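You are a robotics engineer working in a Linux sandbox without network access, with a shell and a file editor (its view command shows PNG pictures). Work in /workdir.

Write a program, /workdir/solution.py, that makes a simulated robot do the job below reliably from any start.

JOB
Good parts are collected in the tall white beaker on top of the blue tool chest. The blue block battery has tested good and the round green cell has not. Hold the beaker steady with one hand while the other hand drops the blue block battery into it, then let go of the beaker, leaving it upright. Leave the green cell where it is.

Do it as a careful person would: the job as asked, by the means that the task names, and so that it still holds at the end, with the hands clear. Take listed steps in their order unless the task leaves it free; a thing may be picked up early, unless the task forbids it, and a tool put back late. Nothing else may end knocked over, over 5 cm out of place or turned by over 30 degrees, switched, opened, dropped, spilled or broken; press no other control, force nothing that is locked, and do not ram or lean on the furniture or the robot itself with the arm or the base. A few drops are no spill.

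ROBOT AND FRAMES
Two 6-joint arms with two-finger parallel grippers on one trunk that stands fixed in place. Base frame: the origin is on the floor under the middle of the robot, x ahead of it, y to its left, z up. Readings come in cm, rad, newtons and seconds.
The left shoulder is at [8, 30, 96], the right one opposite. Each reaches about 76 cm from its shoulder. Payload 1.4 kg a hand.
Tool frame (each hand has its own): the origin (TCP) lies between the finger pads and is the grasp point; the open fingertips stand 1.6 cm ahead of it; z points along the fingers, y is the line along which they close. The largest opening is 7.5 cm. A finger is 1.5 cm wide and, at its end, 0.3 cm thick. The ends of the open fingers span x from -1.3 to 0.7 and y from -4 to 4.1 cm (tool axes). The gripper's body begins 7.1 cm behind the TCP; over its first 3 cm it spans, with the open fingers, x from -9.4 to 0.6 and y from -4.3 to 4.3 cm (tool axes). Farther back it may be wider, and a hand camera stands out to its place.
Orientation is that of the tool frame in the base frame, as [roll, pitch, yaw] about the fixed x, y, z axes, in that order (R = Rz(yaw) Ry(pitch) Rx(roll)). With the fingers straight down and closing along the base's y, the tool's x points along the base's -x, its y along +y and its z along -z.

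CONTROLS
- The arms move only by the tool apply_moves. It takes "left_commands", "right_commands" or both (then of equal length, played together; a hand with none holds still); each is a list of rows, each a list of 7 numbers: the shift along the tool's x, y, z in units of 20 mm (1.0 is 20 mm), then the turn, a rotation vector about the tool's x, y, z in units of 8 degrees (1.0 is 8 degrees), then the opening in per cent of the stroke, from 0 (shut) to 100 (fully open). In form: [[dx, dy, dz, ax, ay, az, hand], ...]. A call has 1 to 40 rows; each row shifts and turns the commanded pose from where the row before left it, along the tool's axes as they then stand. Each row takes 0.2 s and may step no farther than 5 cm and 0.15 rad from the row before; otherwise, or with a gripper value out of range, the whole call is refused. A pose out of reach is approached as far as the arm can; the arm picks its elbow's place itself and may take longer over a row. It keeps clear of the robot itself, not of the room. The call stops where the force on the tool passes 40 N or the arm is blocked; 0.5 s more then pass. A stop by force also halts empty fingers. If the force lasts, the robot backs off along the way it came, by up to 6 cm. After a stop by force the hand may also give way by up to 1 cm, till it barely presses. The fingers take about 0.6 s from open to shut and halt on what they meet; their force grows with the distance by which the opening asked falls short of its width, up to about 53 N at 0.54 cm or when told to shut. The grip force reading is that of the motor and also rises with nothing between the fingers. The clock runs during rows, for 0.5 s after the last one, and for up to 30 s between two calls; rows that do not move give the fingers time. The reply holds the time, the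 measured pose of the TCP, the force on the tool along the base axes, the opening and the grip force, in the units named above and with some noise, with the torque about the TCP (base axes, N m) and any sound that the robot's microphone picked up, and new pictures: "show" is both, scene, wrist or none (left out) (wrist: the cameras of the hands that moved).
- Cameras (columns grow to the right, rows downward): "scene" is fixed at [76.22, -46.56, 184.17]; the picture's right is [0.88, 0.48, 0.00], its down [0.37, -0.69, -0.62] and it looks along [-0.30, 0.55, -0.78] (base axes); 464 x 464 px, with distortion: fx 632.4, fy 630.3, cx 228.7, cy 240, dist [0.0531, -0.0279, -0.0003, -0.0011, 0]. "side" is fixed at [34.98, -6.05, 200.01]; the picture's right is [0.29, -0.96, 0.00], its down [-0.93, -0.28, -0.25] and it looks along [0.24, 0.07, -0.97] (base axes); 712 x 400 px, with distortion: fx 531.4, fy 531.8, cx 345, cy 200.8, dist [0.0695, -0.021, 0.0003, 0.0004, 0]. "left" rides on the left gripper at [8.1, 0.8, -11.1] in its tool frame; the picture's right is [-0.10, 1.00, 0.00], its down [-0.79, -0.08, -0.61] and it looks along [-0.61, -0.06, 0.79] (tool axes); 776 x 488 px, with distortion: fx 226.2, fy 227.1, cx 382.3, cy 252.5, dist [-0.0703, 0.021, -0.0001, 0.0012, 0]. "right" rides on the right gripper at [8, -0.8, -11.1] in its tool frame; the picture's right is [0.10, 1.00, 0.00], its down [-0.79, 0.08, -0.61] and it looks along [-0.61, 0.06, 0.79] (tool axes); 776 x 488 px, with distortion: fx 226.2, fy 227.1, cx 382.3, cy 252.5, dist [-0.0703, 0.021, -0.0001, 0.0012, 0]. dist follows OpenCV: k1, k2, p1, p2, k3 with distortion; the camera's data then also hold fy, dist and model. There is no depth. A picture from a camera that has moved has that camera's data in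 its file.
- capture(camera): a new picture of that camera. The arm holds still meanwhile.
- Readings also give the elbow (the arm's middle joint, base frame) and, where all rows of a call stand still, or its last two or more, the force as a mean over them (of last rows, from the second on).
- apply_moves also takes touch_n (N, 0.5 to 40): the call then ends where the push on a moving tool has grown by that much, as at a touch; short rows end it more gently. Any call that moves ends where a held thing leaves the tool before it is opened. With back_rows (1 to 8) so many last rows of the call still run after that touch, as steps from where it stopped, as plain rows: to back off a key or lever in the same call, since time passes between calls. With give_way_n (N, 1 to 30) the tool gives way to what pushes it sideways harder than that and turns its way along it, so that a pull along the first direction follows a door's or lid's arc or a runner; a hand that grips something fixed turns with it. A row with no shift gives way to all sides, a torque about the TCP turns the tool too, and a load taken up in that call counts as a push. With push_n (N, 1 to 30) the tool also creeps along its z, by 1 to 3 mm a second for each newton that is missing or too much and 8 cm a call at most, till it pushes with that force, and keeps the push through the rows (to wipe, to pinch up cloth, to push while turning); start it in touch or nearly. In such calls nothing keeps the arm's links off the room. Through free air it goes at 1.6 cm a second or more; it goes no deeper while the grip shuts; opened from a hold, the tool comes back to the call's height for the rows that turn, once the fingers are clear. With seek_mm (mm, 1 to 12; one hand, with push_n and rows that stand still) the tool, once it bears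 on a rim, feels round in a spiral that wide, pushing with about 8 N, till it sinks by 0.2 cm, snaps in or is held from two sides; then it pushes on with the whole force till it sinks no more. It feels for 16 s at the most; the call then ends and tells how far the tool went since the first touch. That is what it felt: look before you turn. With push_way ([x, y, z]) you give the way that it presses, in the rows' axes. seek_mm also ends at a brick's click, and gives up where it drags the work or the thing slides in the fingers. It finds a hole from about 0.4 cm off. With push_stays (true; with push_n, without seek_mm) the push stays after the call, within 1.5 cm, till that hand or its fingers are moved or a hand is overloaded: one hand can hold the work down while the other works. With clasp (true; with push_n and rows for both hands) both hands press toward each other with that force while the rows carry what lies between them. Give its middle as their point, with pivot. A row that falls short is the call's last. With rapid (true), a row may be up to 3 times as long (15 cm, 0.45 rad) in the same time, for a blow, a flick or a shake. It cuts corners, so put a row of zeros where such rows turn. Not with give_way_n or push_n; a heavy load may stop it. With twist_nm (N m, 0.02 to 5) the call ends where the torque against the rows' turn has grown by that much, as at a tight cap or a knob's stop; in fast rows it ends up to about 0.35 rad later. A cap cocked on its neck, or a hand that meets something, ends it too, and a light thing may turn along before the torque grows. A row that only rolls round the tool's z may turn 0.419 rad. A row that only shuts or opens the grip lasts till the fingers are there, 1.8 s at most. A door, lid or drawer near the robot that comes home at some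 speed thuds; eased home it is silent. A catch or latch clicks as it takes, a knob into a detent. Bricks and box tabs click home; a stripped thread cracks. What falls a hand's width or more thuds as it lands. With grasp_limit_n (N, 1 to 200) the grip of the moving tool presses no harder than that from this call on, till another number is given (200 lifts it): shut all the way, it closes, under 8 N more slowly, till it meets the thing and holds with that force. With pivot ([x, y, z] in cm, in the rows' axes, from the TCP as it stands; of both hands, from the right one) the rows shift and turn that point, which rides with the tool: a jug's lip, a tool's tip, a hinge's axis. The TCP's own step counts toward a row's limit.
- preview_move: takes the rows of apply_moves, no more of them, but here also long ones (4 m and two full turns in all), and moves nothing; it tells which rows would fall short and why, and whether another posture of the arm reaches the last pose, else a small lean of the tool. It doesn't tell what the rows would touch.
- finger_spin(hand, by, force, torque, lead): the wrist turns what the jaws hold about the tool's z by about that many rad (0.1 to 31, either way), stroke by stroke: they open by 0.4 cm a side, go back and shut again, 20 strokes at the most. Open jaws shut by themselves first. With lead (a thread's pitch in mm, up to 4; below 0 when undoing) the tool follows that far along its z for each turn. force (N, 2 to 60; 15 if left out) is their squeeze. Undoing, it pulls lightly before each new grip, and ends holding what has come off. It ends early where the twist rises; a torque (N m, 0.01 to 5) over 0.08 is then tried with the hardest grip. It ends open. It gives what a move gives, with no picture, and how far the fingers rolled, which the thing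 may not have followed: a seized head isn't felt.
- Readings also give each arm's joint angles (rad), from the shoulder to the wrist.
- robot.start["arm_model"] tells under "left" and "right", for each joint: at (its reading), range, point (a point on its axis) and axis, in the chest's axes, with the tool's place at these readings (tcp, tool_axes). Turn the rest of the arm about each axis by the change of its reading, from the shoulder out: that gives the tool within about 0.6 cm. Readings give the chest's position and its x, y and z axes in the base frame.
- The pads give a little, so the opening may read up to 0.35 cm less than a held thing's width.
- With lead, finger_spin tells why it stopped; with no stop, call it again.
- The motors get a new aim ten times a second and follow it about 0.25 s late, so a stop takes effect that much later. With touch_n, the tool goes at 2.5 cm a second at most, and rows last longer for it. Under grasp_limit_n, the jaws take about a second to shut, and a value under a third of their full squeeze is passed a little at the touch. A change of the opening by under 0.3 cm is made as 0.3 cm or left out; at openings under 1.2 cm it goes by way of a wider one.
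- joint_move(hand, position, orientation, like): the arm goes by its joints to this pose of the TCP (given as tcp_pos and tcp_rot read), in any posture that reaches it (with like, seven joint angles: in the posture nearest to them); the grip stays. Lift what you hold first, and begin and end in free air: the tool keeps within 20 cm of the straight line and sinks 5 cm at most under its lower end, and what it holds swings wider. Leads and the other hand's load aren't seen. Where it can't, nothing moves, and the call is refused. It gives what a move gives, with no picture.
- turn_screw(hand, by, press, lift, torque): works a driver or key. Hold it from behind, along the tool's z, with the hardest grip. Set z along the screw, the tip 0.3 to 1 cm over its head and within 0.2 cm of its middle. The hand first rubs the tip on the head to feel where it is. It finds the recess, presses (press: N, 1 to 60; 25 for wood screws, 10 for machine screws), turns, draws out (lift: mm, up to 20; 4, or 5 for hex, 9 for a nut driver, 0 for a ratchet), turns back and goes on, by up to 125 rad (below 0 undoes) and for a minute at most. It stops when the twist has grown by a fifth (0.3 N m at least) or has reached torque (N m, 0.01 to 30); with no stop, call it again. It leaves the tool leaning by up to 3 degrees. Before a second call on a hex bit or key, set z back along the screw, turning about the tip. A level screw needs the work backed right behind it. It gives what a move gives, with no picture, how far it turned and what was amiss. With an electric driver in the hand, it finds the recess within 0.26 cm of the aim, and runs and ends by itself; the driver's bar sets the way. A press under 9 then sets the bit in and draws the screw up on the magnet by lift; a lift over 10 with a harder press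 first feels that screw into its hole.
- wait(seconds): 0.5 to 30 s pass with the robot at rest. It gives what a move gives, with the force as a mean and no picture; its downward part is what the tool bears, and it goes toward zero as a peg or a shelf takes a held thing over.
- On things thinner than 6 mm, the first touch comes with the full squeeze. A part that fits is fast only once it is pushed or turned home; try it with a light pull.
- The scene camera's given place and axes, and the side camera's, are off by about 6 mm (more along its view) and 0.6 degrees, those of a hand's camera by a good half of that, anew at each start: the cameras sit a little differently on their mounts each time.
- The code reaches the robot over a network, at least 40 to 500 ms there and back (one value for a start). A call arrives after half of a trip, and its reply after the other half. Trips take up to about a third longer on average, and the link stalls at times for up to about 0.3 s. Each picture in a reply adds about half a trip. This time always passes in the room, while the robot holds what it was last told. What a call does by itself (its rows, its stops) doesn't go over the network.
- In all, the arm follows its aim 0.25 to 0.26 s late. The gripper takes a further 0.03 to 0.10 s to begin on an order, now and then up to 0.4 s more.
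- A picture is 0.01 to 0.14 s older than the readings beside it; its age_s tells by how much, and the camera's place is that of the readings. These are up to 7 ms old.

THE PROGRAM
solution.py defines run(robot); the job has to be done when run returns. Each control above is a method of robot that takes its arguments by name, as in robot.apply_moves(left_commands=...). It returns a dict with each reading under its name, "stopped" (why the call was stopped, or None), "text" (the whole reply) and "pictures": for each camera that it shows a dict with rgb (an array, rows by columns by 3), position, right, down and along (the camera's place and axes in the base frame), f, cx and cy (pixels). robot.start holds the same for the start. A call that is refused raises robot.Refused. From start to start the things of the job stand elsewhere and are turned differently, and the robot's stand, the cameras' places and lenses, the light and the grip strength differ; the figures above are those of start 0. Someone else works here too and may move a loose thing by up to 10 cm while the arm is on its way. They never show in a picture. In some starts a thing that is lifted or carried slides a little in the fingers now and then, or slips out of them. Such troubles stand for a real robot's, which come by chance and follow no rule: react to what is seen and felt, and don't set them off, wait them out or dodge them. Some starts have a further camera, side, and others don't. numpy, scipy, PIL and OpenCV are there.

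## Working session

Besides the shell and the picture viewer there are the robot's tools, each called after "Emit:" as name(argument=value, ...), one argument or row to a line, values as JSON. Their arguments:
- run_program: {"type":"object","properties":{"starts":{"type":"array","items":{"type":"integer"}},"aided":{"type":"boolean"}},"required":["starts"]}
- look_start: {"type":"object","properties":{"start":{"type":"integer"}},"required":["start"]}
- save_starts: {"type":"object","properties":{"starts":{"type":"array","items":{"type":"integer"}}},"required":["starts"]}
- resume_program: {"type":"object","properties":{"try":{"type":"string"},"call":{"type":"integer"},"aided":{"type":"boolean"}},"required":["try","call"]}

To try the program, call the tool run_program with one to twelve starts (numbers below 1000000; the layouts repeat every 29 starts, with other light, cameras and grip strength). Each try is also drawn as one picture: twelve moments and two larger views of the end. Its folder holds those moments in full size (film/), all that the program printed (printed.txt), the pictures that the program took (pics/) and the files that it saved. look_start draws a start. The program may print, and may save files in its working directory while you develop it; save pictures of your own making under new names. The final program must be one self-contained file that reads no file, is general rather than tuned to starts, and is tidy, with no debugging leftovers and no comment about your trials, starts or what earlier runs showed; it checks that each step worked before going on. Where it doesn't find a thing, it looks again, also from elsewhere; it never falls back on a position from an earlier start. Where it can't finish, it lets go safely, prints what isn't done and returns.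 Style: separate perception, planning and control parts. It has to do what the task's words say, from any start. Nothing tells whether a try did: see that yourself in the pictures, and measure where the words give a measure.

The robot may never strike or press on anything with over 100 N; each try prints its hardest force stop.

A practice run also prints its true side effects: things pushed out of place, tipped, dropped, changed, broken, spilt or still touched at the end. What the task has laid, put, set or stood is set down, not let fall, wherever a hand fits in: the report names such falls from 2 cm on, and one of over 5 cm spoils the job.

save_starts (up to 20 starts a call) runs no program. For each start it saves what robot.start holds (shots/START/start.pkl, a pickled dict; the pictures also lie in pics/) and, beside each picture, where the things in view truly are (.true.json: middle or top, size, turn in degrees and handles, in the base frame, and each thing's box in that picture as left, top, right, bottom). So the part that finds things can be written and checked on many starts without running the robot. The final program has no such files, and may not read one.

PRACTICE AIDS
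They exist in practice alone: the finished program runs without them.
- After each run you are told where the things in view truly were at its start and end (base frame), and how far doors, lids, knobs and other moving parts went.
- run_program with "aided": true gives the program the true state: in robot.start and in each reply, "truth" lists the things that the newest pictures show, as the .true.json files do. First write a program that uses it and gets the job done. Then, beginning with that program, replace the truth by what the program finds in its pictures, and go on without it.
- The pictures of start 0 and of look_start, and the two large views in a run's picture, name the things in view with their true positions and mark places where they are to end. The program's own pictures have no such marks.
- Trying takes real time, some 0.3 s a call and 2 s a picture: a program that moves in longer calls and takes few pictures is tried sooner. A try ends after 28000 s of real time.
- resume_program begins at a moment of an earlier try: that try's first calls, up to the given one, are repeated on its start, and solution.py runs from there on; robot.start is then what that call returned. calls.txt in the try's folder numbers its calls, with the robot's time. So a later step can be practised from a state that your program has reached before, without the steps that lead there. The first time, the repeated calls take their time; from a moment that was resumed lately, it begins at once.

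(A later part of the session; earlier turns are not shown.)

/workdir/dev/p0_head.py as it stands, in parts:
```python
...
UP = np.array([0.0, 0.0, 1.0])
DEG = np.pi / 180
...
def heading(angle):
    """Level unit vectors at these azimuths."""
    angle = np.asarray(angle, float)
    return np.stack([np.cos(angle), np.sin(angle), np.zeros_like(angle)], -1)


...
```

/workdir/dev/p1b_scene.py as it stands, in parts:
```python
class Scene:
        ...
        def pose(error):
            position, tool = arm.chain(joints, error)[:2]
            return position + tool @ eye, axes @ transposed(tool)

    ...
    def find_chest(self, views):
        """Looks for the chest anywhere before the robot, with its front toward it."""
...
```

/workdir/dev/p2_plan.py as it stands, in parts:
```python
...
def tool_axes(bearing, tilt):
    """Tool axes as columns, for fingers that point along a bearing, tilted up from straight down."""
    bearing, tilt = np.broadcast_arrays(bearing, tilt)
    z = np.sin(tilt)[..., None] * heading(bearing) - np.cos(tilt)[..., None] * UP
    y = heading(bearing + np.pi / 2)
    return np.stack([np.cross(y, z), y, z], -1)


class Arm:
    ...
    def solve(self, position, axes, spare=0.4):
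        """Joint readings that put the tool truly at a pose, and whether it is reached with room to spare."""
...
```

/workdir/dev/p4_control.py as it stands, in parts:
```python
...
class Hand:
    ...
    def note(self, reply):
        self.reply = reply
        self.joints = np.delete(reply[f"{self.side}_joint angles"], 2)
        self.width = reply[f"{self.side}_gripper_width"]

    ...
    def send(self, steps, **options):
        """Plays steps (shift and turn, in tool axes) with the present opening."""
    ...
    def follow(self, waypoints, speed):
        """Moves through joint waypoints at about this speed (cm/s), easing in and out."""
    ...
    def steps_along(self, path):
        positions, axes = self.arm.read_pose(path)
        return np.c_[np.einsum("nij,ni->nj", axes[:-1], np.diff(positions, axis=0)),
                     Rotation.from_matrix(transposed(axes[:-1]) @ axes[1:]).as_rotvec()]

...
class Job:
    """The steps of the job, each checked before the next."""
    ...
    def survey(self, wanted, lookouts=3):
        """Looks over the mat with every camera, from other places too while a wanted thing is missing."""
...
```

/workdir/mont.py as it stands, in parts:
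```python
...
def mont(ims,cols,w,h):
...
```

```bash
cd /workdir && cat runs/005_start7/printed.txt | cut -c1-260; ls runs/005_start7/pics | head -40; cat mont.py
```

```text
route left 2 4.0
route right 2 4.0
t=14 look all {'beaker', 'battery', 'chest'}: beaker [51.36  1.76] battery [58.19 -8.89] 25 4.45 sche 16/21 sbea 68/70 sbat 30/32 sche 72/77 sbea 69/70 sbat 32/32 lche 50/71 lbea 69/70 lbat 0/0 rche 60/91 rbea 61/70 rbat 30/32 TRUE battery [58.8, -8.7, 98.4] y
('left', np.float64(2.4037385848186923), 'relay', None, 'shift', None)
route left 1 4.0
t=26 look left beaker: beaker [51.13  1.85] battery [58.01 -8.79] 25 4.45 lche 19/42 lbea 62/67 TRUE battery [58.8, -8.7, 98.4] y-153 t0  beaker [52.0, 2.0, 102.5] y5 t0
route left 1 4.0
t=29 look left beaker: beaker [51.11  1.88] battery [57.96 -8.77] 25 4.45 lche 17/36 lbea 54/67 TRUE battery [58.8, -8.7, 98.4] y-153 t0  beaker [52.0, 2.0, 102.5] y5 t0
glide left 0 err [ 0.08 -0.08 -0.24] lead [ 0.12 -0.14 -0.56] [ 0.18  0.06  1.15 -1.03  0.38  0.24] [1.8, -1.1, 2.6]
t=31 look left beaker: beaker [51.07  1.89] battery [57.94 -8.75] 25 4.45 lche 18/37 lbea 51/67 TRUE battery [58.8, -8.7, 98.4] y-153 t0  beaker [52.0, 2.0, 102.5] y5 t0
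glide left 0 err [-0.04  0.09  0.14] lead [ 0.15 -0.23 -0.7 ] [ 0.28  0.35  0.97 -1.06  0.51  0.38] [-0.1, 0.6, 1.4]
t=34 look left beaker: beaker [51.07  1.88] battery [57.93 -8.75] 25 4.45 lche 17/35 lbea 41/49 TRUE battery [58.8, -8.7, 98.4] y-153 t0  beaker [52.0, 2.0, 102.5] y5 t0
pinch width 0.51 18.7 expected 0.5327706225541382
t=37 look left beaker: beaker [51.44  1.68] battery [57.93 -8.75] 25 4.45 lche 17/35 lbea 41/48 TRUE battery [58.8, -8.7, 98.4] y-153 t0  beaker [52.4, 1.8, 102.5] y8 t0
route right 1 4.0
t=41 look right battery: beaker [51.93  2.  ] battery [58.27 -8.56] 25 4.45 rche 50/77 rbea 36/43 rbat 31/32 TRUE battery [58.8, -8.7, 98.4] y-153 t0  beaker [52.4, 1.8, 102.5] y8 t0
route right 1 4.0
t=44 look right battery: beaker [51.9   1.96] battery [58.32 -8.72] 26 4.45 rche 24/47 rbea 37/47 rbat 20/32 TRUE battery [58.8, -8.7, 98.4] y-153 t0  beaker [52.4, 1.8, 102.5] y8 t0
glide right 0 err [-0.03 -0.09  0.09] lead [ 0.15  0.28 -0.35] [ 0.14  0.52 -0.04 -0.54 -0.36 -0.53] [-1.7, -1.6, -0.7]
battery width 1.7
glide right 0 err [ 0.    0.07 -0.32] lead [0.15 0.14 0.04] [ 0.09  0.35 -0.57 -0.06  0.06  0.07] [-6.2, -1.1, -3.3]
route right 2 4.0
t=58 look right beaker: beaker [51.8   1.51] battery [58.35 -8.72] 26 4.45 rche 22/45 rbea 47/56 TRUE battery [49.0, -4.7, 116.4] y-116 t25  beaker [52.3, 1.7, 102.5] y8 t0
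route right 1 4.0
t=60 look right beaker: beaker [51.82  1.63] battery [58.36 -8.72] 26 4.45 rche 22/38 rbea 36/52 TRUE battery [51.1, -0.4, 114.7] y-116 t25  beaker [52.3, 1.7, 102.5] y8 t0
glide right 0 err [ 0.43  0.11 -0.6 ] lead [-0.04  0.27  0.93] [ 0.32 -0.44 -0.56 -0.5   0.24  0.21] [5.0, 1.5, 1.8]
glide right 1 err [ 0.26  0.13 -0.08] lead [-0.3   0.14  1.01] [ 0.31 -0.66 -0.79  0.48  0.21  0.22] [3.6, 0.6, 0.0]
t=65 look right beaker: beaker [51.86  1.75] battery [58.37 -8.72] 26 4.45 rche 23/40 rbea 38/42 TRUE battery [52.2, 1.2, 109.3] y-116 t24  beaker [52.3, 1.7, 102.5] y8 t0
time: 67.0
left_tcp_pos: [54.03, 5.01, 110.54]
left_tcp_rot: [-3.124, 0.936, 2.604]
left_force: [-0.1, -0.1, 2.1]
left_mean force: [0.93, -0.23, 2.21]
left_ft_torque: [0.07, 0.16, -0.05]
left_gripper_width: 0.51
left_grip_force: 19.0
left_joint angles: [0.459, 0.463, 0.0, 0.995, 0.75, 1.491, -0.047]
left_elbow: [18.4, 23.91, 119.6]
right_tcp_pos: [51.7, 0.08, 110.61]
right_tcp_rot: [3.002, 1.126, -2.133]
right_force: [-0.3, -1.0, -2.5]
right_mean force: [-0.34, -0.65, -2.49]
right_ft_torque: [0.02, -0.03, 0.04]
right_gripper_width: 3.08
right_grip_force: 0.0
right_joint angles: [0.414, 0.463, 0.0, 1.107, 0.574, 0.906, -0.312]
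right_elbow: [18.59, -24.49, 119.6]
right joints allow a turn about the tool's z of: [2.443, -1.745]
chest position: [0.01, -0.01, 96.01]
chest axes: [[1.0, 0.0, 0.0], [0.0, 1.0, 0.0], [0.0, 0.0, 1.0]]
heard: thud
glide right 0 err [-0.29  0.03  1.16] lead [ 0.15  0.07 -0.19] [-0.07  0.48 -0.32  0.01 -0.3  -0.11] [-5.5, -1.4, -3.9]
glide right 1 err [ 0.11  0.09 -0.39] lead [ 0.03 -0.03  0.2 ] [-0.1  -0.59  0.98 -1.12 -0.24 -0.12] [3.5, 1.8, 2.8]
route right 1 4.0
t=77 look all {'beaker', 'chest'}: beaker [51.86  1.8 ] battery [58.45 -8.69] 26 4.45 sche 16/21 sbea 40/46 sche 72/76 sbea 50/50 rche 58/86 rbea 57/67 TRUE battery [52.2, 2.5, 98.8] y-117 t0  beaker [52.3, 1.7, 102.5] y8 t0
glide left 0 err [ 0.19 -0.22 -1.62] lead [-0.2   0.18  1.02] [-0.14 -1.3   0.3  -0.36 -0.19 -0.06] [0.2, 0.0, -3.5]
glide left 1 err [-0.23  0.04  1.02] lead [ 0.03  0.15 -0.01] [-0.25  0.61 -1.24  1.11 -0.32 -0.17] [-2.7, 0.9, -4.1]
glide left 2 err [ 0.07  0.01 -0.46] lead [-0.04  0.14  0.45] [-0.22 -0.49  0.01 -0.12 -0.38 -0.22] [4.3, -2.3, 4.5]
route left 1 4.0
t=95 look all {'beaker', 'chest'}: beaker [51.85  1.88] battery [58.41 -8.61] 26 4.45 sche 16/21 sbea 69/70 sche 74/77 sbea 70/70 lche 44/65 lbea 70/70 rche 57/90 rbea 60/70 TRUE battery [52.2, 2.5, 98.8] y-117 t0  beaker [52.3, 1.7, 102.5] y8 t0
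000_left.json
000_left.png
000_right.json
000_right.png
000_scene.json
000_scene.png
000_side.json
000_side.png
005_scene.json
005_scene.png
006_side.json
006_side.png
007_left.json
007_left.png
008_right.json
008_right.png
011_left.json
011_left.png
013_left.json
013_left.png
015_left.json
015_left.png
018_left.json
018_left.png
020_left.json
020_left.png
023_right.json
023_right.png
025_right.json
025_right.png
032_right.json
032_right.png
034_right.json
034_right.png
038_right.json
038_right.png
046_scene.json
046_scene.png
047_side.json
047_side.png
import pickle, sys, numpy as np, cv2
def mont(ims,cols,w,h):
    rows=(len(ims)+cols-1)//cols
    out=np.zeros((rows*h,cols*w,3),np.uint8)
    for k,(n,im) in enumerate(ims):
        s=min(w/im.shape[1],h/im.shape[0])
        im=cv2.resize(im,None,fx=s,fy=s,interpolation=cv2.INTER_AREA if s<1 else cv2.INTER_CUBIC)[:h,:w].copy()
        cv2.putText(im,str(n),(4,16),cv2.FONT_HERSHEY_SIMPLEX,0.55,(255,255,0),2)
        out[k//cols*h:k//cols*h+im.shape[0],k%cols*w:k%cols*w+im.shape[1]]=im
    return out
if __name__=='__main__':
    S={i:pickle.load(open(f'shots/{i}/start.pkl','rb')) for i in range(40)}
    for a in range(0,40,20):
        cv2.imwrite(f'v/scene{a}.png',mont([(i,S[i]['pictures']['scene']['rgb']) for i in range(a,a+20)],5,400,400)[...,::-1])
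        cv2.imwrite(f'v/side{a}.png',mont([(i,S[i]['pictures']['side']['rgb']) for i in range(a,a+20)],4,500,290)[...,::-1])
    for i in S:
        p=S[i]['pictures']; print(i,p['side']['position'],p['side']['along'],p['side']['rgb'].shape,p['side']['f'],p['scene']['f'],p['left']['f'],p['left']['rgb'].shape,S[i]['left_tcp_rot'],S[i]['right_tcp_rot'])
```

View /workdir/runs/005_start21/film.png

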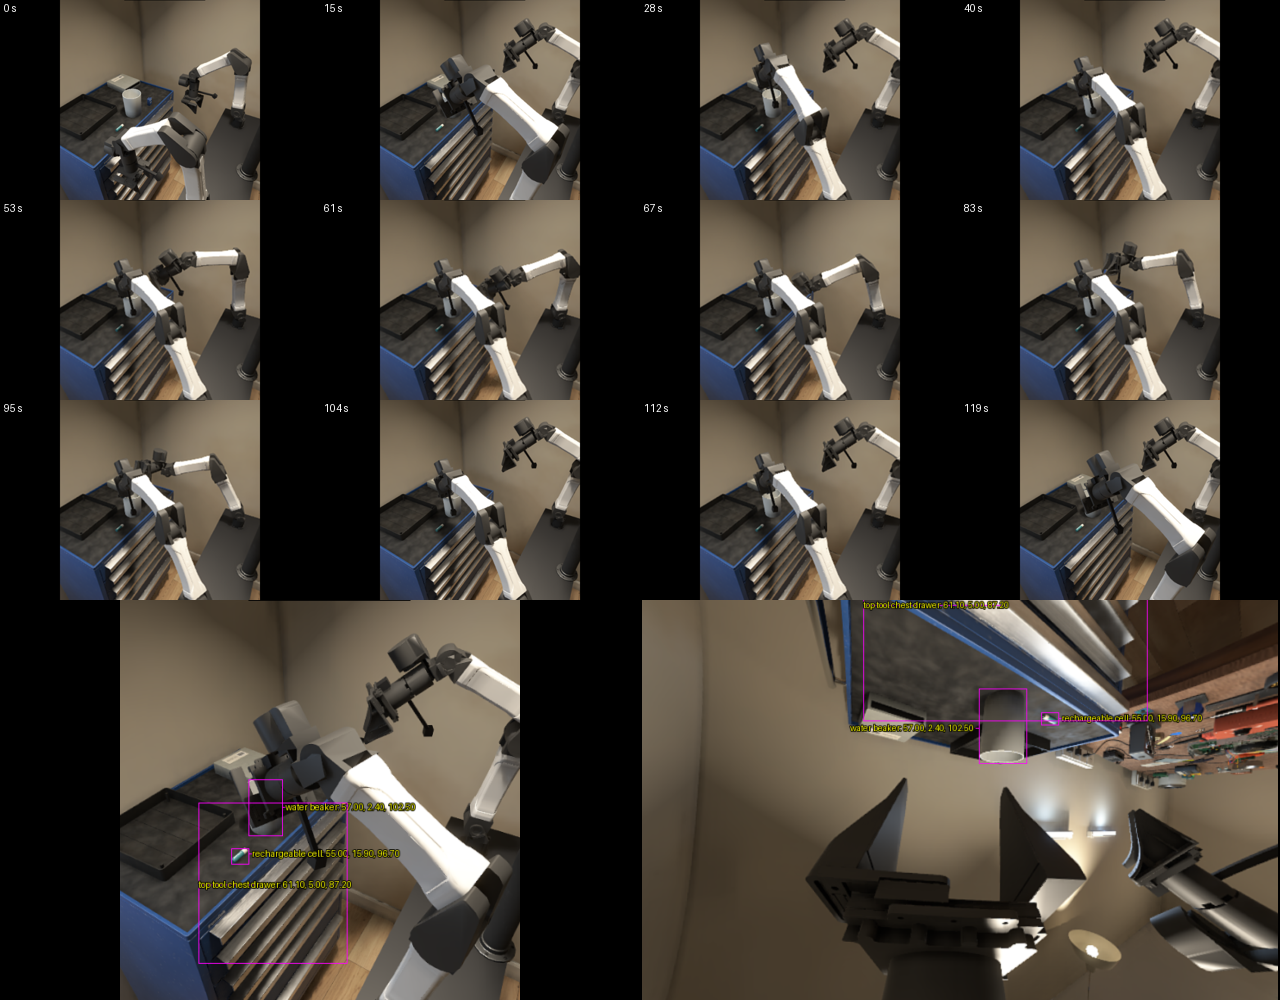

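```bash
cd /workdir && ls runs/005_start21/pics | grep png | tr '\n' ' ' && cat > mp.py <<'E'
import sys,glob,cv2,os,numpy as np
from mont import mont
d=sys.argv[1]; sel=sys.argv[2].split(','); cols=int(sys.argv[3]) if len(sys.argv)>3 else 2
fs=[f for s in sel for f in sorted(glob.glob(f'{d}/pics/*{s}*.png'))]
w=1560//cols
cv2.imwrite('v/m.png',mont([(os.path.basename(f),(255*(cv2.imread(f)/255.)**.8).astype(np.uint8)) for f in fs],cols,w,int(w*.63)))
E
python3 mp.py runs/005_start21 right 3
```

```text
000_left.png 000_right.png 000_scene.png 000_side.png 004_scene.png 005_side.png 006_left.png 007_right.png 010_left.png 012_left.png 018_left.png 025_left.png 027_left.png 030_right.png 032_right.png 033_scene.png 034_side.png 037_right.png 039_right.png 048_right.png 050_right.png 054_right.png 062_scene.png 063_side.png 064_right.png 070_scene.png 071_side.png 072_left.png 073_right.png 
```

View /workdir/v/m.png

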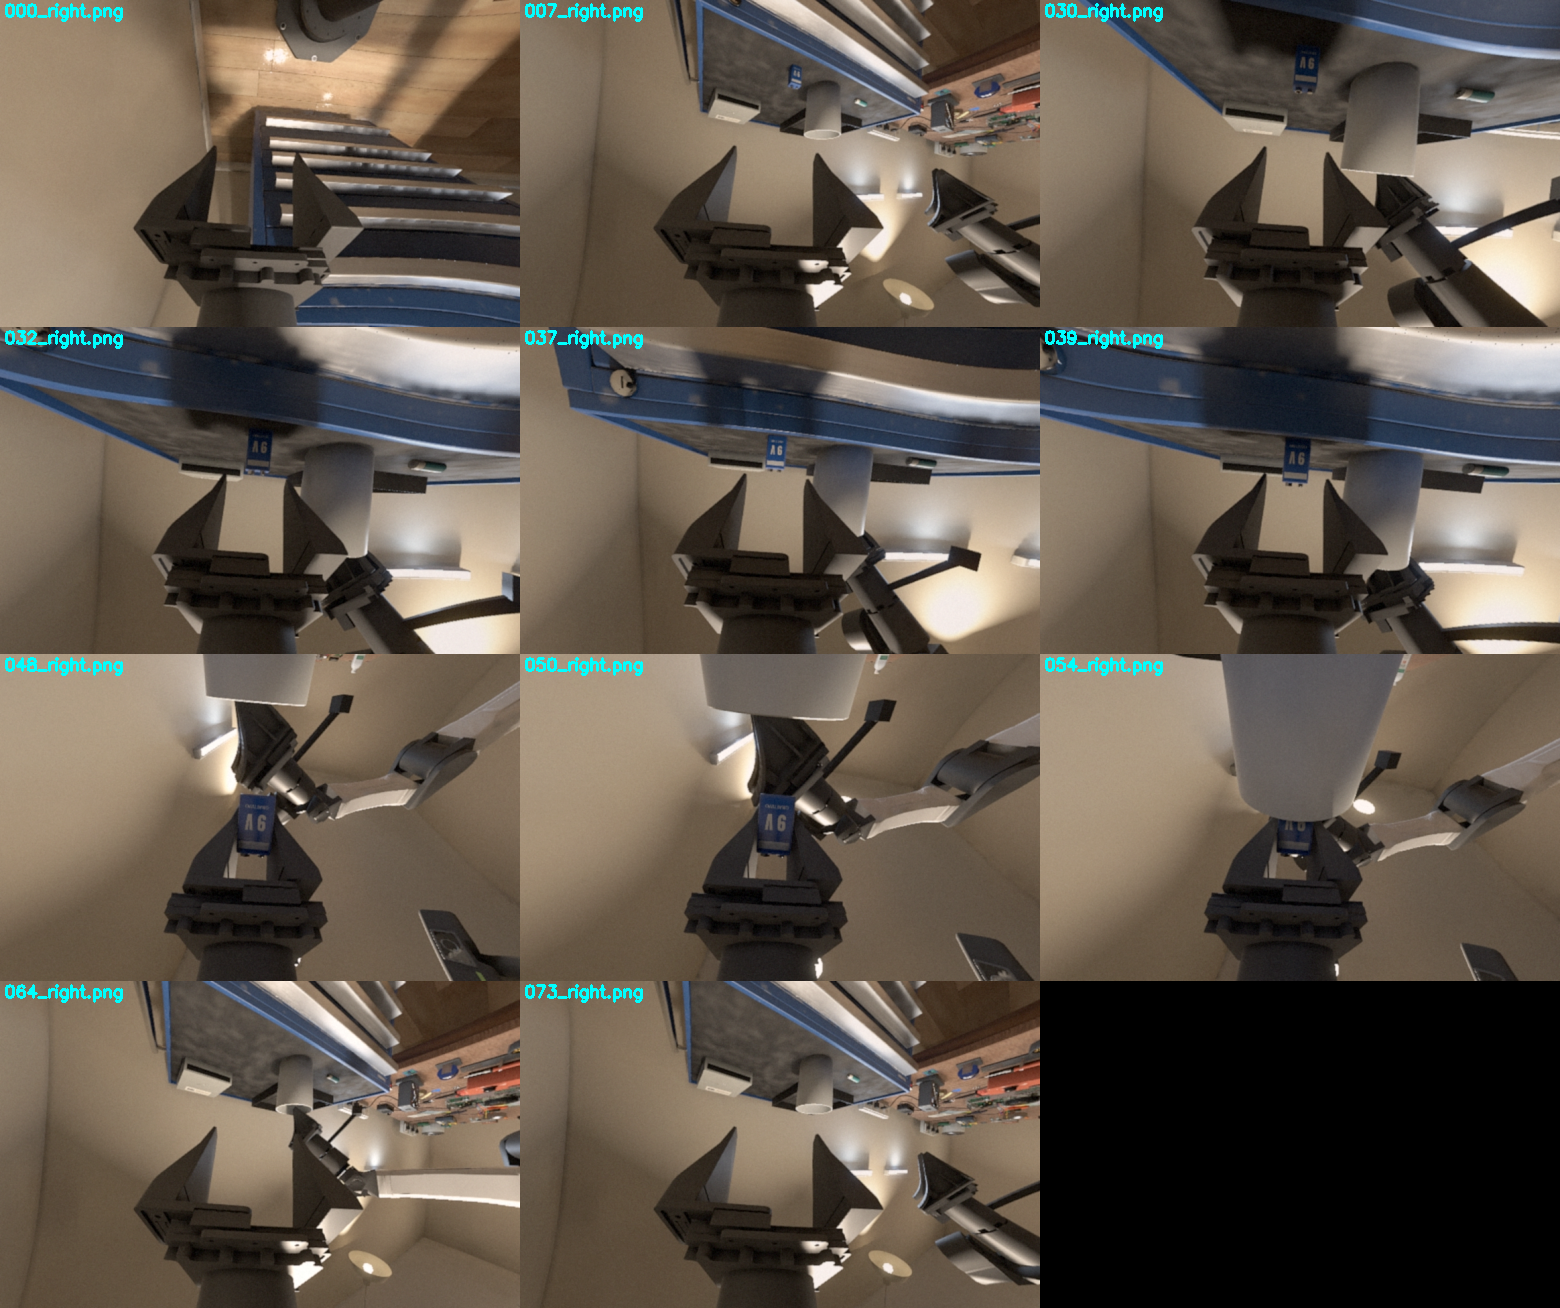

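```bash
cd /workdir && python3 - <<'E'
import cv2,numpy as np
from mont import mont
ims=[]
for n,(x,y) in {'030':(397,105),'032':(385,190),'037':(381,188),'039':(383,200),'048':(383,255)}.items():
    im=cv2.imread(f'runs/005_start21/pics/{n}_right.png')[y-60:y+60,x-45:x+45]; ims.append((n,(255*(im[::-1,::-1]/255.)**.7).astype(np.uint8)))
for n in ('023','025','032'):
    im=cv2.imread(f'runs/005_start7/pics/{n}_right.png'); im=im[60:330,280:480]; ims.append((n,(255*(im[::-1,::-1]/255.)**.7).astype(np.uint8)))
cv2.imwrite('v/m.png',mont(ims,4,390,520))
E
```

```text
(no output)
```

View /workdir/v/m.png

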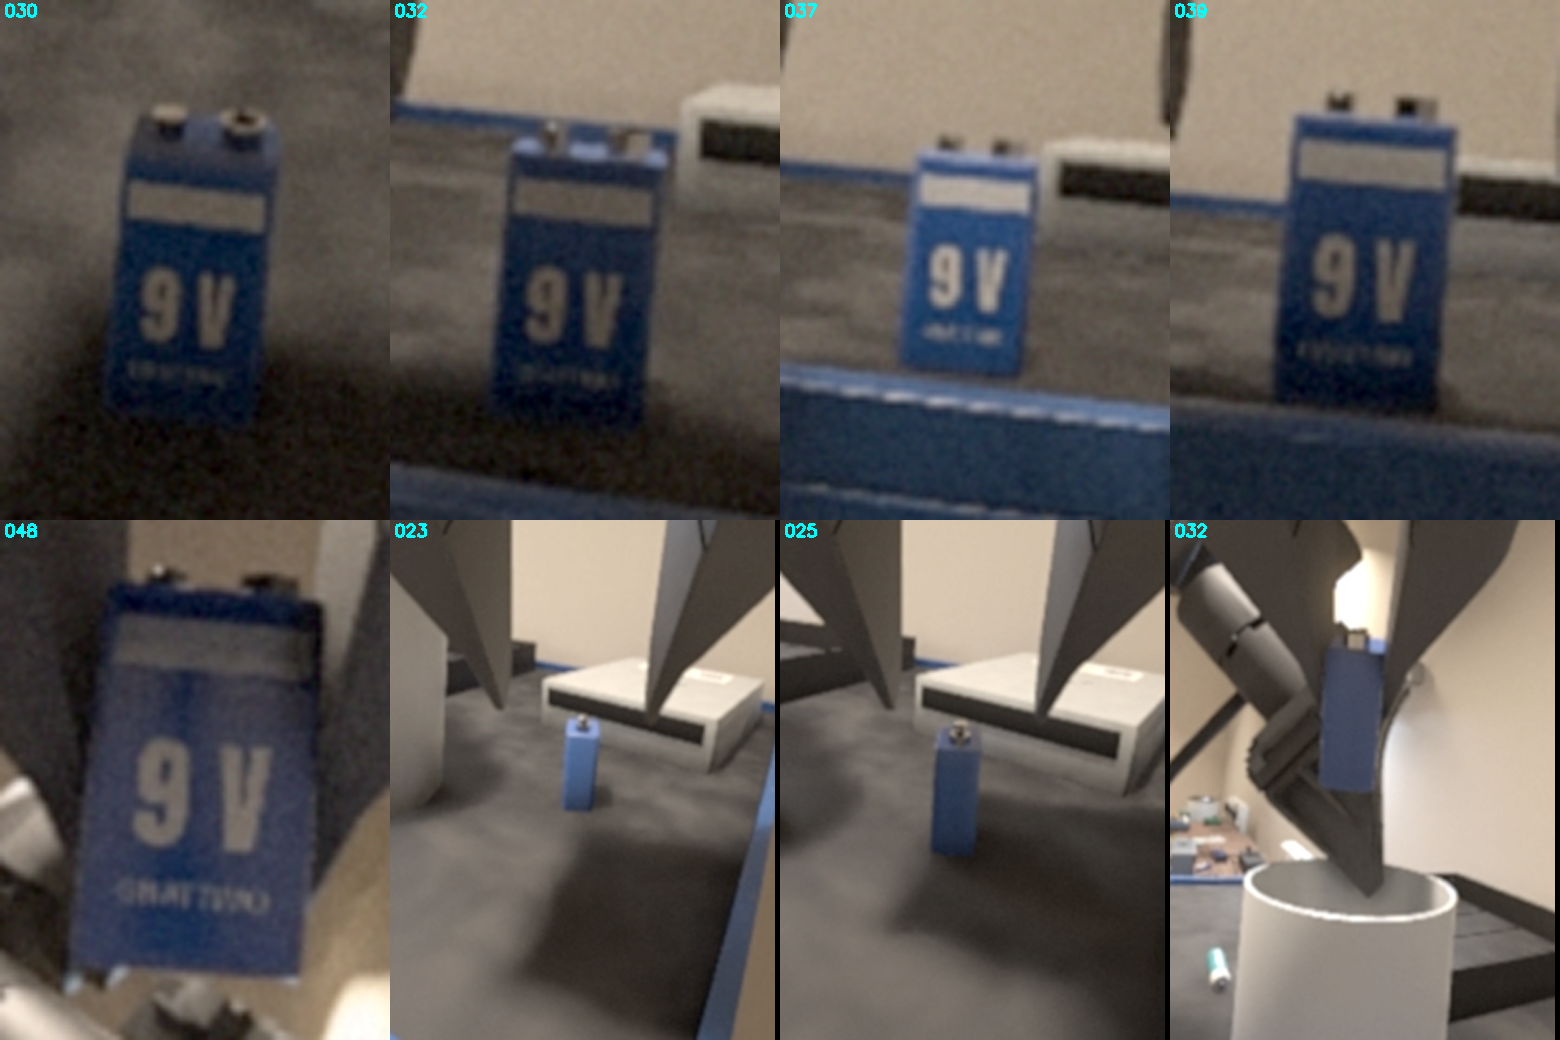

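```bash
cd /workdir && df -h . | tail -1 && cat > dev/e3.py <<'E'
np.set_printoptions(precision=2,suppress=True,linewidth=220)
def debug(*a): pass
def debug_look(*a): pass
def run(robot):
    job=Job(robot); job.find_chest(); job.survey(("beaker","battery"),1)
    h=job.hands['left']; A=h.arm; A.error=np.zeros(9)
    b=25*DEG*-1
    pos=A.base+50*heading(b)+26*UP; ax=tool_axes(b,57*DEG)
    h.follow([A.solve(pos,ax)[0]],14)
    def rep(tag):
        p,_=h.pose(); a,_=A.pose(h.aim)
        print(f"{tag:22s} t={h.reply['time']:.1f} aim",a-pos,'act',p-pos,'lead',a-p,(h.aim-h.joints)/DEG,h.reply['left_force'],np.array(h.reply['left_tcp_pos'])-p)
    rep('arrive')
    for k in range(2): h.send(np.zeros((3,6))); rep('still')
    h.note(robot.wait(seconds=3)); rep('wait')
    def mv(d,n,tail):
        a,x=A.pose(h.aim); g=A.solve(a+d,x)[0]
        rows=np.linspace(h.aim,g,n+1); rows=np.vstack([rows]+[g]*tail)
        h.send(h.steps_along(rows)); h.aim=g; rep(f'{d} n{n} t{tail}')
    for n,tail in ((2,2),(8,0),(1,0)):
        for dz in (-1,-1,-1,1,1,1): mv(np.array([0,0,dz]),n,tail)
    for dz in (-.3,)*5+(.3,)*5: mv(np.array([0,0,dz]),2,0)
    h.note(robot.wait(seconds=3)); rep('wait')
    for dx in (1,1,1,-1,-1,-1): mv(np.array([dx,0,0]),3,0)
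    for dx in (1,1,1,-1,-1,-1): mv(np.array([0,dx,0]),3,0)
E
cat dev/p0_head.py dev/p1_percep.py dev/p1b_scene.py dev/p2_plan.py dev/p2b_stance.py dev/p3_route.py dev/p4_control.py dev/e3.py > solution.py
```

```text
/dev/vda        252G  1.9G   80G   3% /
```

Emit:
run_program(
  starts=[21],
  aided=true,
)

```text
start 21: the program ran to its end; ended at 89 s after 51 calls; force stops 0; side effects: none; picture: runs/006_start21/film.png
truly, at the start (base frame, cm): block battery middle [53.8, -9.0, 98.4], turned -86.0 degrees; water beaker middle [56.8, 2.4, 102.5], turned 94.0 degrees; rechargeable cell middle [55.0, 15.9, 96.7], turned -90.0 degrees; top tool chest drawer middle [61.1, 5.0, 87.2], slid to 0.0 (shut 0.0, open 37.5); second tool chest drawer middle [61.1, 5.0, 77.9], slid to 0.0 (shut 0.0, open 37.5); third tool chest drawer middle [61.1, 5.0, 68.5], slid to 0.0 (shut 0.0, open 37.5)
truly, at the end (base frame, cm): block battery middle [53.8, -9.0, 98.4], turned -86.0 degrees; water beaker middle [56.8, 2.4, 102.5], turned 94.0 degrees; rechargeable cell middle [55.0, 15.9, 96.7], turned -90.0 degrees; top tool chest drawer middle [61.1, 5.0, 87.2], slid to 0.0 (shut 0.0, open 37.5); console top shell middle [78.0, 18.9, 97.9], turned -87.0 degrees; second tool chest drawer middle [61.1, 5.0, 77.9], slid to 0.0 (shut 0.0, open 37.5)
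truly, parts that move: top tool chest drawer slides from 0 (shut) to 375 (open) mm: 0 at the start, 0 to 0 on the way, 0 at the end; second tool chest drawer slides from 0 (shut) to 375 (open) mm: 0 at the start, 0 to 0 on the way, 0 at the end; third tool chest drawer slides from 0 (shut) to 375 (open) mm: 0 at the start, 0 to 0 on the way, 0 at the end
  0.04 -0.11]
[0.  0.  0.3] n2 t0    t=70.2 aim [-0.4   0.19 -0.62] act [-0.4   0.2  -0.43] lead [ 0.   -0.01 -0.2 ] [ 0.02  2.09 -3.94  2.3   0.1   0.29] [-2.1, 2.2, -1.5] [-0.04  0.    0.02]
wait                   t=73.8 aim [-0.4   0.19 -0.62] act [-0.41  0.25 -0.31] lead [ 0.01 -0.07 -0.31] [ 0.08  2.14 -3.83  2.3   0.1   0.29] [-1.1, 0.0, 0.0] [-0.03 -0.03 -0.09]
[1 0 0] n3 t0          t=75.1 aim [ 0.32  0.31 -1.05] act [-0.09  0.39 -0.66] lead [ 0.41 -0.08 -0.4 ] [-0.2   1.58 -1.94  0.57 -0.25  0.06] [-0.5, 0.1, 1.3] [-0.   -0.09 -0.03]
[1 0 0] n3 t0          t=76.3 aim [ 1.02  0.45 -1.49] act [ 0.73  0.4  -1.49] lead [0.29 0.04 0.  ] [-0.23  0.27 -0.16 -0.46 -0.23 -0.26] [-0.8, -0.5, 0.3] [-0.03 -0.04  0.03]
[1 0 0] n3 t0          t=77.6 aim [ 1.71  0.58 -1.93] act [ 1.37  0.47 -1.95] lead [0.33 0.11 0.03] [-0.29  1.19 -2.05  0.46 -0.2  -0.41] [-1.9, -0.2, 0.4] [-0.03  0.03  0.02]
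[-1  0  0] n3 t0       t=78.9 aim [ 0.71  0.58 -1.93] act [ 1.18  0.48 -3.54] lead [-0.47  0.1   1.61] [ 0.18 -1.95  0.58 -1.05  0.17 -0.09] [4.7, -2.3, 2.0] [-0.02 -0.01 -0.05]
[-1  0  0] n3 t0       t=80.3 aim [-0.29  0.58 -1.93] act [-0.05  0.62 -2.68] lead [-0.24 -0.04  0.76] [ 0.27 -1.31  1.08 -1.16  0.4   0.19] [5.9, -2.3, 5.7] [ 0.01 -0.02 -0.01]
[-1  0  0] n3 t0       t=81.5 aim [-1.29  0.58 -1.93] act [-1.04  0.64 -2.53] lead [-0.25 -0.06  0.61] [ 0.34 -1.07  0.81 -0.84  0.53  0.42] [6.2, -1.5, 5.2] [ 0.03  0.02 -0.06]
[0 1 0] n3 t0          t=82.8 aim [-1.29  1.58 -1.93] act [-1.15  1.28 -2.46] lead [-0.15  0.3   0.53] [-0.28 -1.18  1.06 -0.86 -0.14 -0.24] [7.6, -4.7, 8.7] [-0.01  0.03 -0.02]
[0 1 0] n3 t0          t=84.0 aim [-1.29  2.58 -1.93] act [-1.15  2.44 -2.53] lead [-0.14  0.14  0.61] [-0.12 -0.98  0.65 -0.79 -0.15 -0.23] [4.3, -2.3, 5.2] [-0.   -0.04 -0.01]
[0 1 0] n3 t0          t=85.3 aim [-1.29  3.58 -1.93] act [-1.08  3.34 -2.57] lead [-0.22  0.24  0.65] [-0.23 -1.23  0.88 -0.79 -0.19 -0.23] [4.8, -3.1, 4.7] [-0.03  0.03  0.04]
[ 0 -1  0] n3 t0       t=86.6 aim [-1.29  2.58 -1.93] act [-1.28  2.69 -1.91] lead [-0.02 -0.11 -0.02] [ 0.28 -0.12  0.3  -0.28  0.53  0.35] [-3.5, 2.7, -3.8] [-0.01  0.05 -0.05]
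[ 0 -1  0] n3 t0       t=87.8 aim [-1.29  1.58 -1.93] act [-1.34  1.71 -1.74] lead [ 0.05 -0.13 -0.19] [ 0.24  0.31 -0.15  0.12  0.43  0.33] [-4.7, 3.0, -5.2] [ 0.01  0.04 -0.03]
[ 0 -1  0] n3 t0       t=89.1 aim [-1.29  0.58 -1.93] act [-1.29  0.65 -1.71] lead [-0.   -0.07 -0.22] [0.22 0.19 0.   0.19 0.53 0.42] [-1.8, 1.3, -1.4] [-0.01  0.04  0.01]
```

```bash
cd /workdir && cat runs/006_start21/printed.txt | cut -c1-200
```

```text
arrive                 t=25.1 aim [-0.4   0.19 -0.62] act [-0.21  0.35 -0.95] lead [-0.19 -0.17  0.32] [ 0.31  1.46 -3.66  1.79  0.22  0.4 ] [-1.1, 1.4, -1.6] [-0.03 -0.03 -0.01]
still                  t=26.6 aim [-0.4   0.19 -0.62] act [-0.21  0.35 -0.95] lead [-0.19 -0.17  0.32] [ 0.31  1.46 -3.66  1.79  0.22  0.4 ] [-1.0, 1.9, -0.8] [-0.04 -0.04 -0.  ]
still                  t=27.8 aim [-0.4   0.19 -0.62] act [-0.25  0.26 -0.95] lead [-0.15 -0.08  0.32] [ 0.19  1.46 -3.66  1.79  0.22  0.4 ] [-1.6, 1.1, -1.6] [0.   0.05 0.01]
wait                   t=31.5 aim [-0.4   0.19 -0.62] act [-0.25  0.26 -0.88] lead [-0.15 -0.08  0.26] [ 0.19  1.46 -3.54  1.79  0.22  0.4 ] [-0.7, 0.7, -1.2] [-0.    0.04 -0.03]
[ 0  0 -1] n2 t2       t=32.9 aim [-0.4   0.19 -1.62] act [-0.35  0.24 -1.93] lead [-0.05 -0.05  0.31] [ 0.08 -0.17 -0.19 -0.18  0.1   0.4 ] [4.8, -2.7, 5.9] [-0.01  0.05  0.09]
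[ 0  0 -1] n2 t2       t=34.4 aim [-0.4   0.19 -2.62] act [-0.22  0.18 -3.35] lead [-0.18  0.01  0.73] [ 0.08 -0.45 -0.54  0.    0.1   0.4 ] [6.3, -1.5, 5.0] [ 0.03 -0.   -0.01]
[ 0  0 -1] n2 t2       t=35.9 aim [-0.4   0.19 -3.62] act [-0.16  0.15 -4.27] lead [-0.24  0.04  0.65] [ 0.08 -0.72  0.   -0.15  0.1   0.4 ] [5.2, -1.9, 4.9] [ 0.02  0.02 -0.  ]
[0 0 1] n2 t2          t=37.3 aim [-0.4   0.19 -2.62] act [-0.41  0.27 -2.13] lead [ 0.01 -0.08 -0.49] [ 0.08  0.81 -0.76  1.03  0.1   0.4 ] [-3.5, 2.8, -5.2] [-0.01 -0.    0.03]
[0 0 1] n2 t2          t=38.8 aim [-0.4   0.19 -1.62] act [-0.38  0.25 -1.3 ] lead [-0.02 -0.06 -0.32] [ 0.08  1.03 -1.56  1.43  0.1   0.4 ] [-4.6, 2.6, -6.0] [ 0.    0.03 -0.01]
[0 0 1] n2 t2          t=40.3 aim [-0.4   0.19 -0.62] act [-0.38  0.25 -0.43] lead [-0.02 -0.06 -0.2 ] [ 0.08  4.15 -8.12  4.65  0.1   0.4 ] [-4.8, 2.6, -4.2] [0.01 0.04 0.08]
[ 0  0 -1] n8 t0       t=42.6 aim [-0.4   0.19 -1.62] act [-0.18  0.16 -2.43] lead [-0.21  0.03  0.81] [ 0.08 -0.57 -0.47 -0.12  0.1   0.4 ] [5.5, -2.0, 5.8] [-0.02  0.04  0.05]
[ 0  0 -1] n8 t0       t=45.0 aim [-0.4   0.19 -2.62] act [-0.22  0.15 -3.27] lead [-0.17  0.04  0.65] [ 0.02 -0.45 -0.42  0.   -0.01  0.29] [9.4, -3.4, 8.8] [ 0.02  0.02 -0.03]
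[ 0  0 -1] n8 t0       t=47.3 aim [-0.4   0.19 -3.62] act [-0.21  0.16 -4.25] lead [-0.19  0.02  0.63] [ 0.08 -0.61 -0.11 -0.15  0.1   0.29] [1.4, -0.1, -0.2] [ 0.01  0.03 -0.03]
[0 0 1] n8 t0          t=49.5 aim [-0.4   0.19 -2.62] act [-0.46  0.28 -2.34] lead [ 0.06 -0.09 -0.28] [ 0.08  0.92 -1.22  1.03  0.1   0.29] [-4.9, 3.1, -5.5] [ 0.02  0.01 -0.05]
[0 0 1] n8 t0          t=51.8 aim [-0.4   0.19 -1.62] act [-0.38  0.24 -1.34] lead [-0.02 -0.06 -0.28] [ 0.08  0.75 -1.05  1.03  0.1   0.29] [-6.2, 2.2, -6.2] [-0.01  0.02  0.04]
[0 0 1] n8 t0          t=54.1 aim [-0.4   0.19 -0.62] act [-0.39  0.24 -0.29] lead [-0.01 -0.06 -0.33] [ 0.08  3.63 -6.86  4.08  0.1   0.29] [-2.6, 1.4, -1.9] [-0.05  0.01  0.05]
[ 0  0 -1] n1 t0       t=55.0 aim [-0.4   0.19 -1.62] act [-0.16  0.14 -2.94] lead [-0.24  0.05  1.31] [ 0.08 -1.14 -0.19 -0.81  0.1   0.29] [8.2, -5.1, 8.0] [0.03 0.   0.05]
[ 0  0 -1] n1 t0       t=55.8 aim [-0.4   0.19 -2.62] act [-0.19  0.15 -2.84] lead [-0.21  0.03  0.22] [ 0.08 -0.68  0.67 -0.29  0.1   0.29] [7.2, -3.6, 7.5] [-0.01  0.01  0.01]
[ 0  0 -1] n1 t0       t=56.7 aim [-0.4   0.19 -3.62] act [-0.22  0.15 -4.22] lead [-0.17  0.04  0.6 ] [ 0.02 -0.72  0.17 -0.38 -0.01  0.29] [8.9, -2.8, 9.1] [-0.    0.   -0.05]
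[0 0 1] n1 t0          t=57.5 aim [-0.4   0.19 -2.62] act [-0.48  0.29 -1.98] lead [ 0.08 -0.1  -0.64] [0.08 0.52 0.15 0.34 0.1  0.29] [-6.6, 3.7, -7.7] [-0.01  0.02  0.  ]
[0 0 1] n1 t0          t=58.5 aim [-0.4   0.19 -1.62] act [-0.36  0.34 -1.29] lead [-0.04 -0.16 -0.33] [ 0.19  0.06  0.44 -0.    0.1   0.29] [-8.7, 4.0, -10.1] [ 0.02 -0.   -0.02]
[0 0 1] n1 t0          t=59.4 aim [-0.4   0.19 -0.62] act [-0.36  0.23  0.13] lead [-0.03 -0.05 -0.76] [ 0.08  2.94 -4.86  3.5   0.1   0.29] [-2.5, 1.2, -2.6] [-0.01  0.05 -0.  ]
[ 0.   0.  -0.3] n2 t0 t=60.4 aim [-0.4   0.19 -0.92] act [-0.2   0.16 -1.26] lead [-0.2   0.03  0.34] [ 0.08 -2.2   3.61 -2.11  0.1   0.29] [3.1, -2.5, 2.5] [-0.    0.05  0.02]
[ 0.   0.  -0.3] n2 t0 t=61.7 aim [-0.4   0.19 -1.22] act [-0.27  0.19 -1.56] lead [-0.13 -0.    0.34] [ 0.08 -1.57  2.45 -1.69  0.1   0.29] [6.4, -3.2, 6.2] [ 0.01 -0.01  0.01]
[ 0.   0.  -0.3] n2 t0 t=62.7 aim [-0.4   0.19 -1.52] act [-0.15  0.14 -2.18] lead [-0.24  0.05  0.65] [ 0.08 -1.62  1.81 -1.41  0.1   0.29] [5.1, -2.4, 3.7] [-0.    0.05 -0.  ]
[ 0.   0.  -0.3] n2 t0 t=63.8 aim [-0.4   0.19 -1.82] act [-0.17  0.14 -2.48] lead [-0.23  0.04  0.65] [ 0.08 -1.44  1.47 -1.24  0.1   0.29] [4.3, -2.5, 4.9] [ 0.03  0.02 -0.  ]
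[ 0.   0.  -0.3] n2 t0 t=64.9 aim [-0.4   0.19 -2.12] act [-0.18  0.15 -2.79] lead [-0.22  0.04  0.67] [ 0.08 -1.26  1.12 -1.07  0.1   0.29] [6.9, -2.0, 6.6] [-0.01  0.02  0.02]
[0.  0.  0.3] n2 t0    t=65.9 aim [-0.4   0.19 -1.82] act [-0.37  0.24 -1.7 ] lead [-0.03 -0.05 -0.12] [0.08 0.05 0.09 0.07 0.1  0.29] [-3.7, 2.2, -3.7] [ 0.02  0.01 -0.07]
[0.  0.  0.3] n2 t0    t=67.0 aim [-0.4   0.19 -1.52] act [-0.37  0.24 -1.15] lead [-0.03 -0.05 -0.38] [ 0.08 -0.01  0.6   0.02  0.1   0.29] [-4.4, 2.1, -4.4] [-0.01  0.02  0.05]
[0.  0.  0.3] n2 t0    t=68.1 aim [-0.4   0.19 -1.22] act [-0.37  0.23 -0.85] lead [-0.03 -0.05 -0.38] [0.08 0.26 0.04 0.43 0.1  0.29] [-3.7, 1.0, -5.0] [ 0.01  0.01 -0.06]
[0.  0.  0.3] n2 t0    t=69.1 aim [-0.4   0.19 -0.92] act [-0.38  0.24 -0.55] lead [-0.02 -0.05 -0.38] [ 0.08  0.32 -0.05  0.47  0.1   0.29] [-5.8, 2.7, -5.9] [ 0.02  0.04 -0.11]
[0.  0.  0.3] n2 t0    t=70.2 aim [-0.4   0.19 -0.62] act [-0.4   0.2  -0.43] lead [ 0.   -0.01 -0.2 ] [ 0.02  2.09 -3.94  2.3   0.1   0.29] [-2.1, 2.2, -1.5] [-0.04  0.    0.02]
wait                   t=73.8 aim [-0.4   0.19 -0.62] act [-0.41  0.25 -0.31] lead [ 0.01 -0.07 -0.31] [ 0.08  2.14 -3.83  2.3   0.1   0.29] [-1.1, 0.0, 0.0] [-0.03 -0.03 -0.09]
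[1 0 0] n3 t0          t=75.1 aim [ 0.32  0.31 -1.05] act [-0.09  0.39 -0.66] lead [ 0.41 -0.08 -0.4 ] [-0.2   1.58 -1.94  0.57 -0.25  0.06] [-0.5, 0.1, 1.3] [-0.   -0.09 -0.03]
[1 0 0] n3 t0          t=76.3 aim [ 1.02  0.45 -1.49] act [ 0.73  0.4  -1.49] lead [0.29 0.04 0.  ] [-0.23  0.27 -0.16 -0.46 -0.23 -0.26] [-0.8, -0.5, 0.3] [-0.03 -0.04  0.03]
[1 0 0] n3 t0          t=77.6 aim [ 1.71  0.58 -1.93] act [ 1.37  0.47 -1.95] lead [0.33 0.11 0.03] [-0.29  1.19 -2.05  0.46 -0.2  -0.41] [-1.9, -0.2, 0.4] [-0.03  0.03  0.02]
[-1  0  0] n3 t0       t=78.9 aim [ 0.71  0.58 -1.93] act [ 1.18  0.48 -3.54] lead [-0.47  0.1   1.61] [ 0.18 -1.95  0.58 -1.05  0.17 -0.09] [4.7, -2.3, 2.0] [-0.02 -0.01 -0.05]
[-1  0  0] n3 t0       t=80.3 aim [-0.29  0.58 -1.93] act [-0.05  0.62 -2.68] lead [-0.24 -0.04  0.76] [ 0.27 -1.31  1.08 -1.16  0.4   0.19] [5.9, -2.3, 5.7] [ 0.01 -0.02 -0.01]
[-1  0  0] n3 t0       t=81.5 aim [-1.29  0.58 -1.93] act [-1.04  0.64 -2.53] lead [-0.25 -0.06  0.61] [ 0.34 -1.07  0.81 -0.84  0.53  0.42] [6.2, -1.5, 5.2] [ 0.03  0.02 -0.06]
[0 1 0] n3 t0          t=82.8 aim [-1.29  1.58 -1.93] act [-1.15  1.28 -2.46] lead [-0.15  0.3   0.53] [-0.28 -1.18  1.06 -0.86 -0.14 -0.24] [7.6, -4.7, 8.7] [-0.01  0.03 -0.02]
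[0 1 0] n3 t0          t=84.0 aim [-1.29  2.58 -1.93] act [-1.15  2.44 -2.53] lead [-0.14  0.14  0.61] [-0.12 -0.98  0.65 -0.79 -0.15 -0.23] [4.3, -2.3, 5.2] [-0.   -0.04 -0.01]
[0 1 0] n3 t0          t=85.3 aim [-1.29  3.58 -1.93] act [-1.08  3.34 -2.57] lead [-0.22  0.24  0.65] [-0.23 -1.23  0.88 -0.79 -0.19 -0.23] [4.8, -3.1, 4.7] [-0.03  0.03  0.04]
[ 0 -1  0] n3 t0       t=86.6 aim [-1.29  2.58 -1.93] act [-1.28  2.69 -1.91] lead [-0.02 -0.11 -0.02] [ 0.28 -0.12  0.3  -0.28  0.53  0.35] [-3.5, 2.7, -3.8] [-0.01  0.05 -0.05]
[ 0 -1  0] n3 t0       t=87.8 aim [-1.29  1.58 -1.93] act [-1.34  1.71 -1.74] lead [ 0.05 -0.13 -0.19] [ 0.24  0.31 -0.15  0.12  0.43  0.33] [-4.7, 3.0, -5.2] [ 0.01  0.04 -0.03]
[ 0 -1  0] n3 t0       t=89.1 aim [-1.29  0.58 -1.93] act [-1.29  0.65 -1.71] lead [-0.   -0.07 -0.22] [0.22 0.19 0.   0.19 0.53 0.42] [-1.8, 1.3, -1.4] [-0.01  0.04  0.01]
```

```bash
cd /workdir && cat > dev/e3.py <<'E'
np.set_printoptions(precision=2,suppress=True,linewidth=220)
def debug(*a): pass
def debug_look(*a): pass
def run(robot):
    job=Job(robot); job.find_chest(); job.survey(("beaker","battery"),1)
    for side,r,z,tilt in (('left',40,22,57),('right',56,19,75)):
        h=job.hands[side]; A=h.arm; A.error=np.zeros(9)
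        b=-10*DEG*A.mirror
        pos=A.base+r*heading(b)+z*UP; ax=tool_axes(b,tilt*DEG)
        g,ok=A.solve(pos,ax); h.follow([g],14); print(side,ok,g/DEG)
        for j in range(6):
            L=[]
            for d in (2.5,1,-2.5,-1,-1,2.5,1,-2.5):
                g=h.aim.copy(); g[j]+=d*DEG
                h.follow([g],4); L.append((h.aim-h.joints)[j]/DEG)
            print(' j',j+1,np.array(L),'half %.2f'%((L[1]+L[6])/4-(L[3]+L[4])/4))
E
cat dev/p0_head.py dev/p1_percep.py dev/p1b_scene.py dev/p2_plan.py dev/p2b_stance.py dev/p3_route.py dev/p4_control.py dev/e3.py > solution.py
```

```text
(no output)
```

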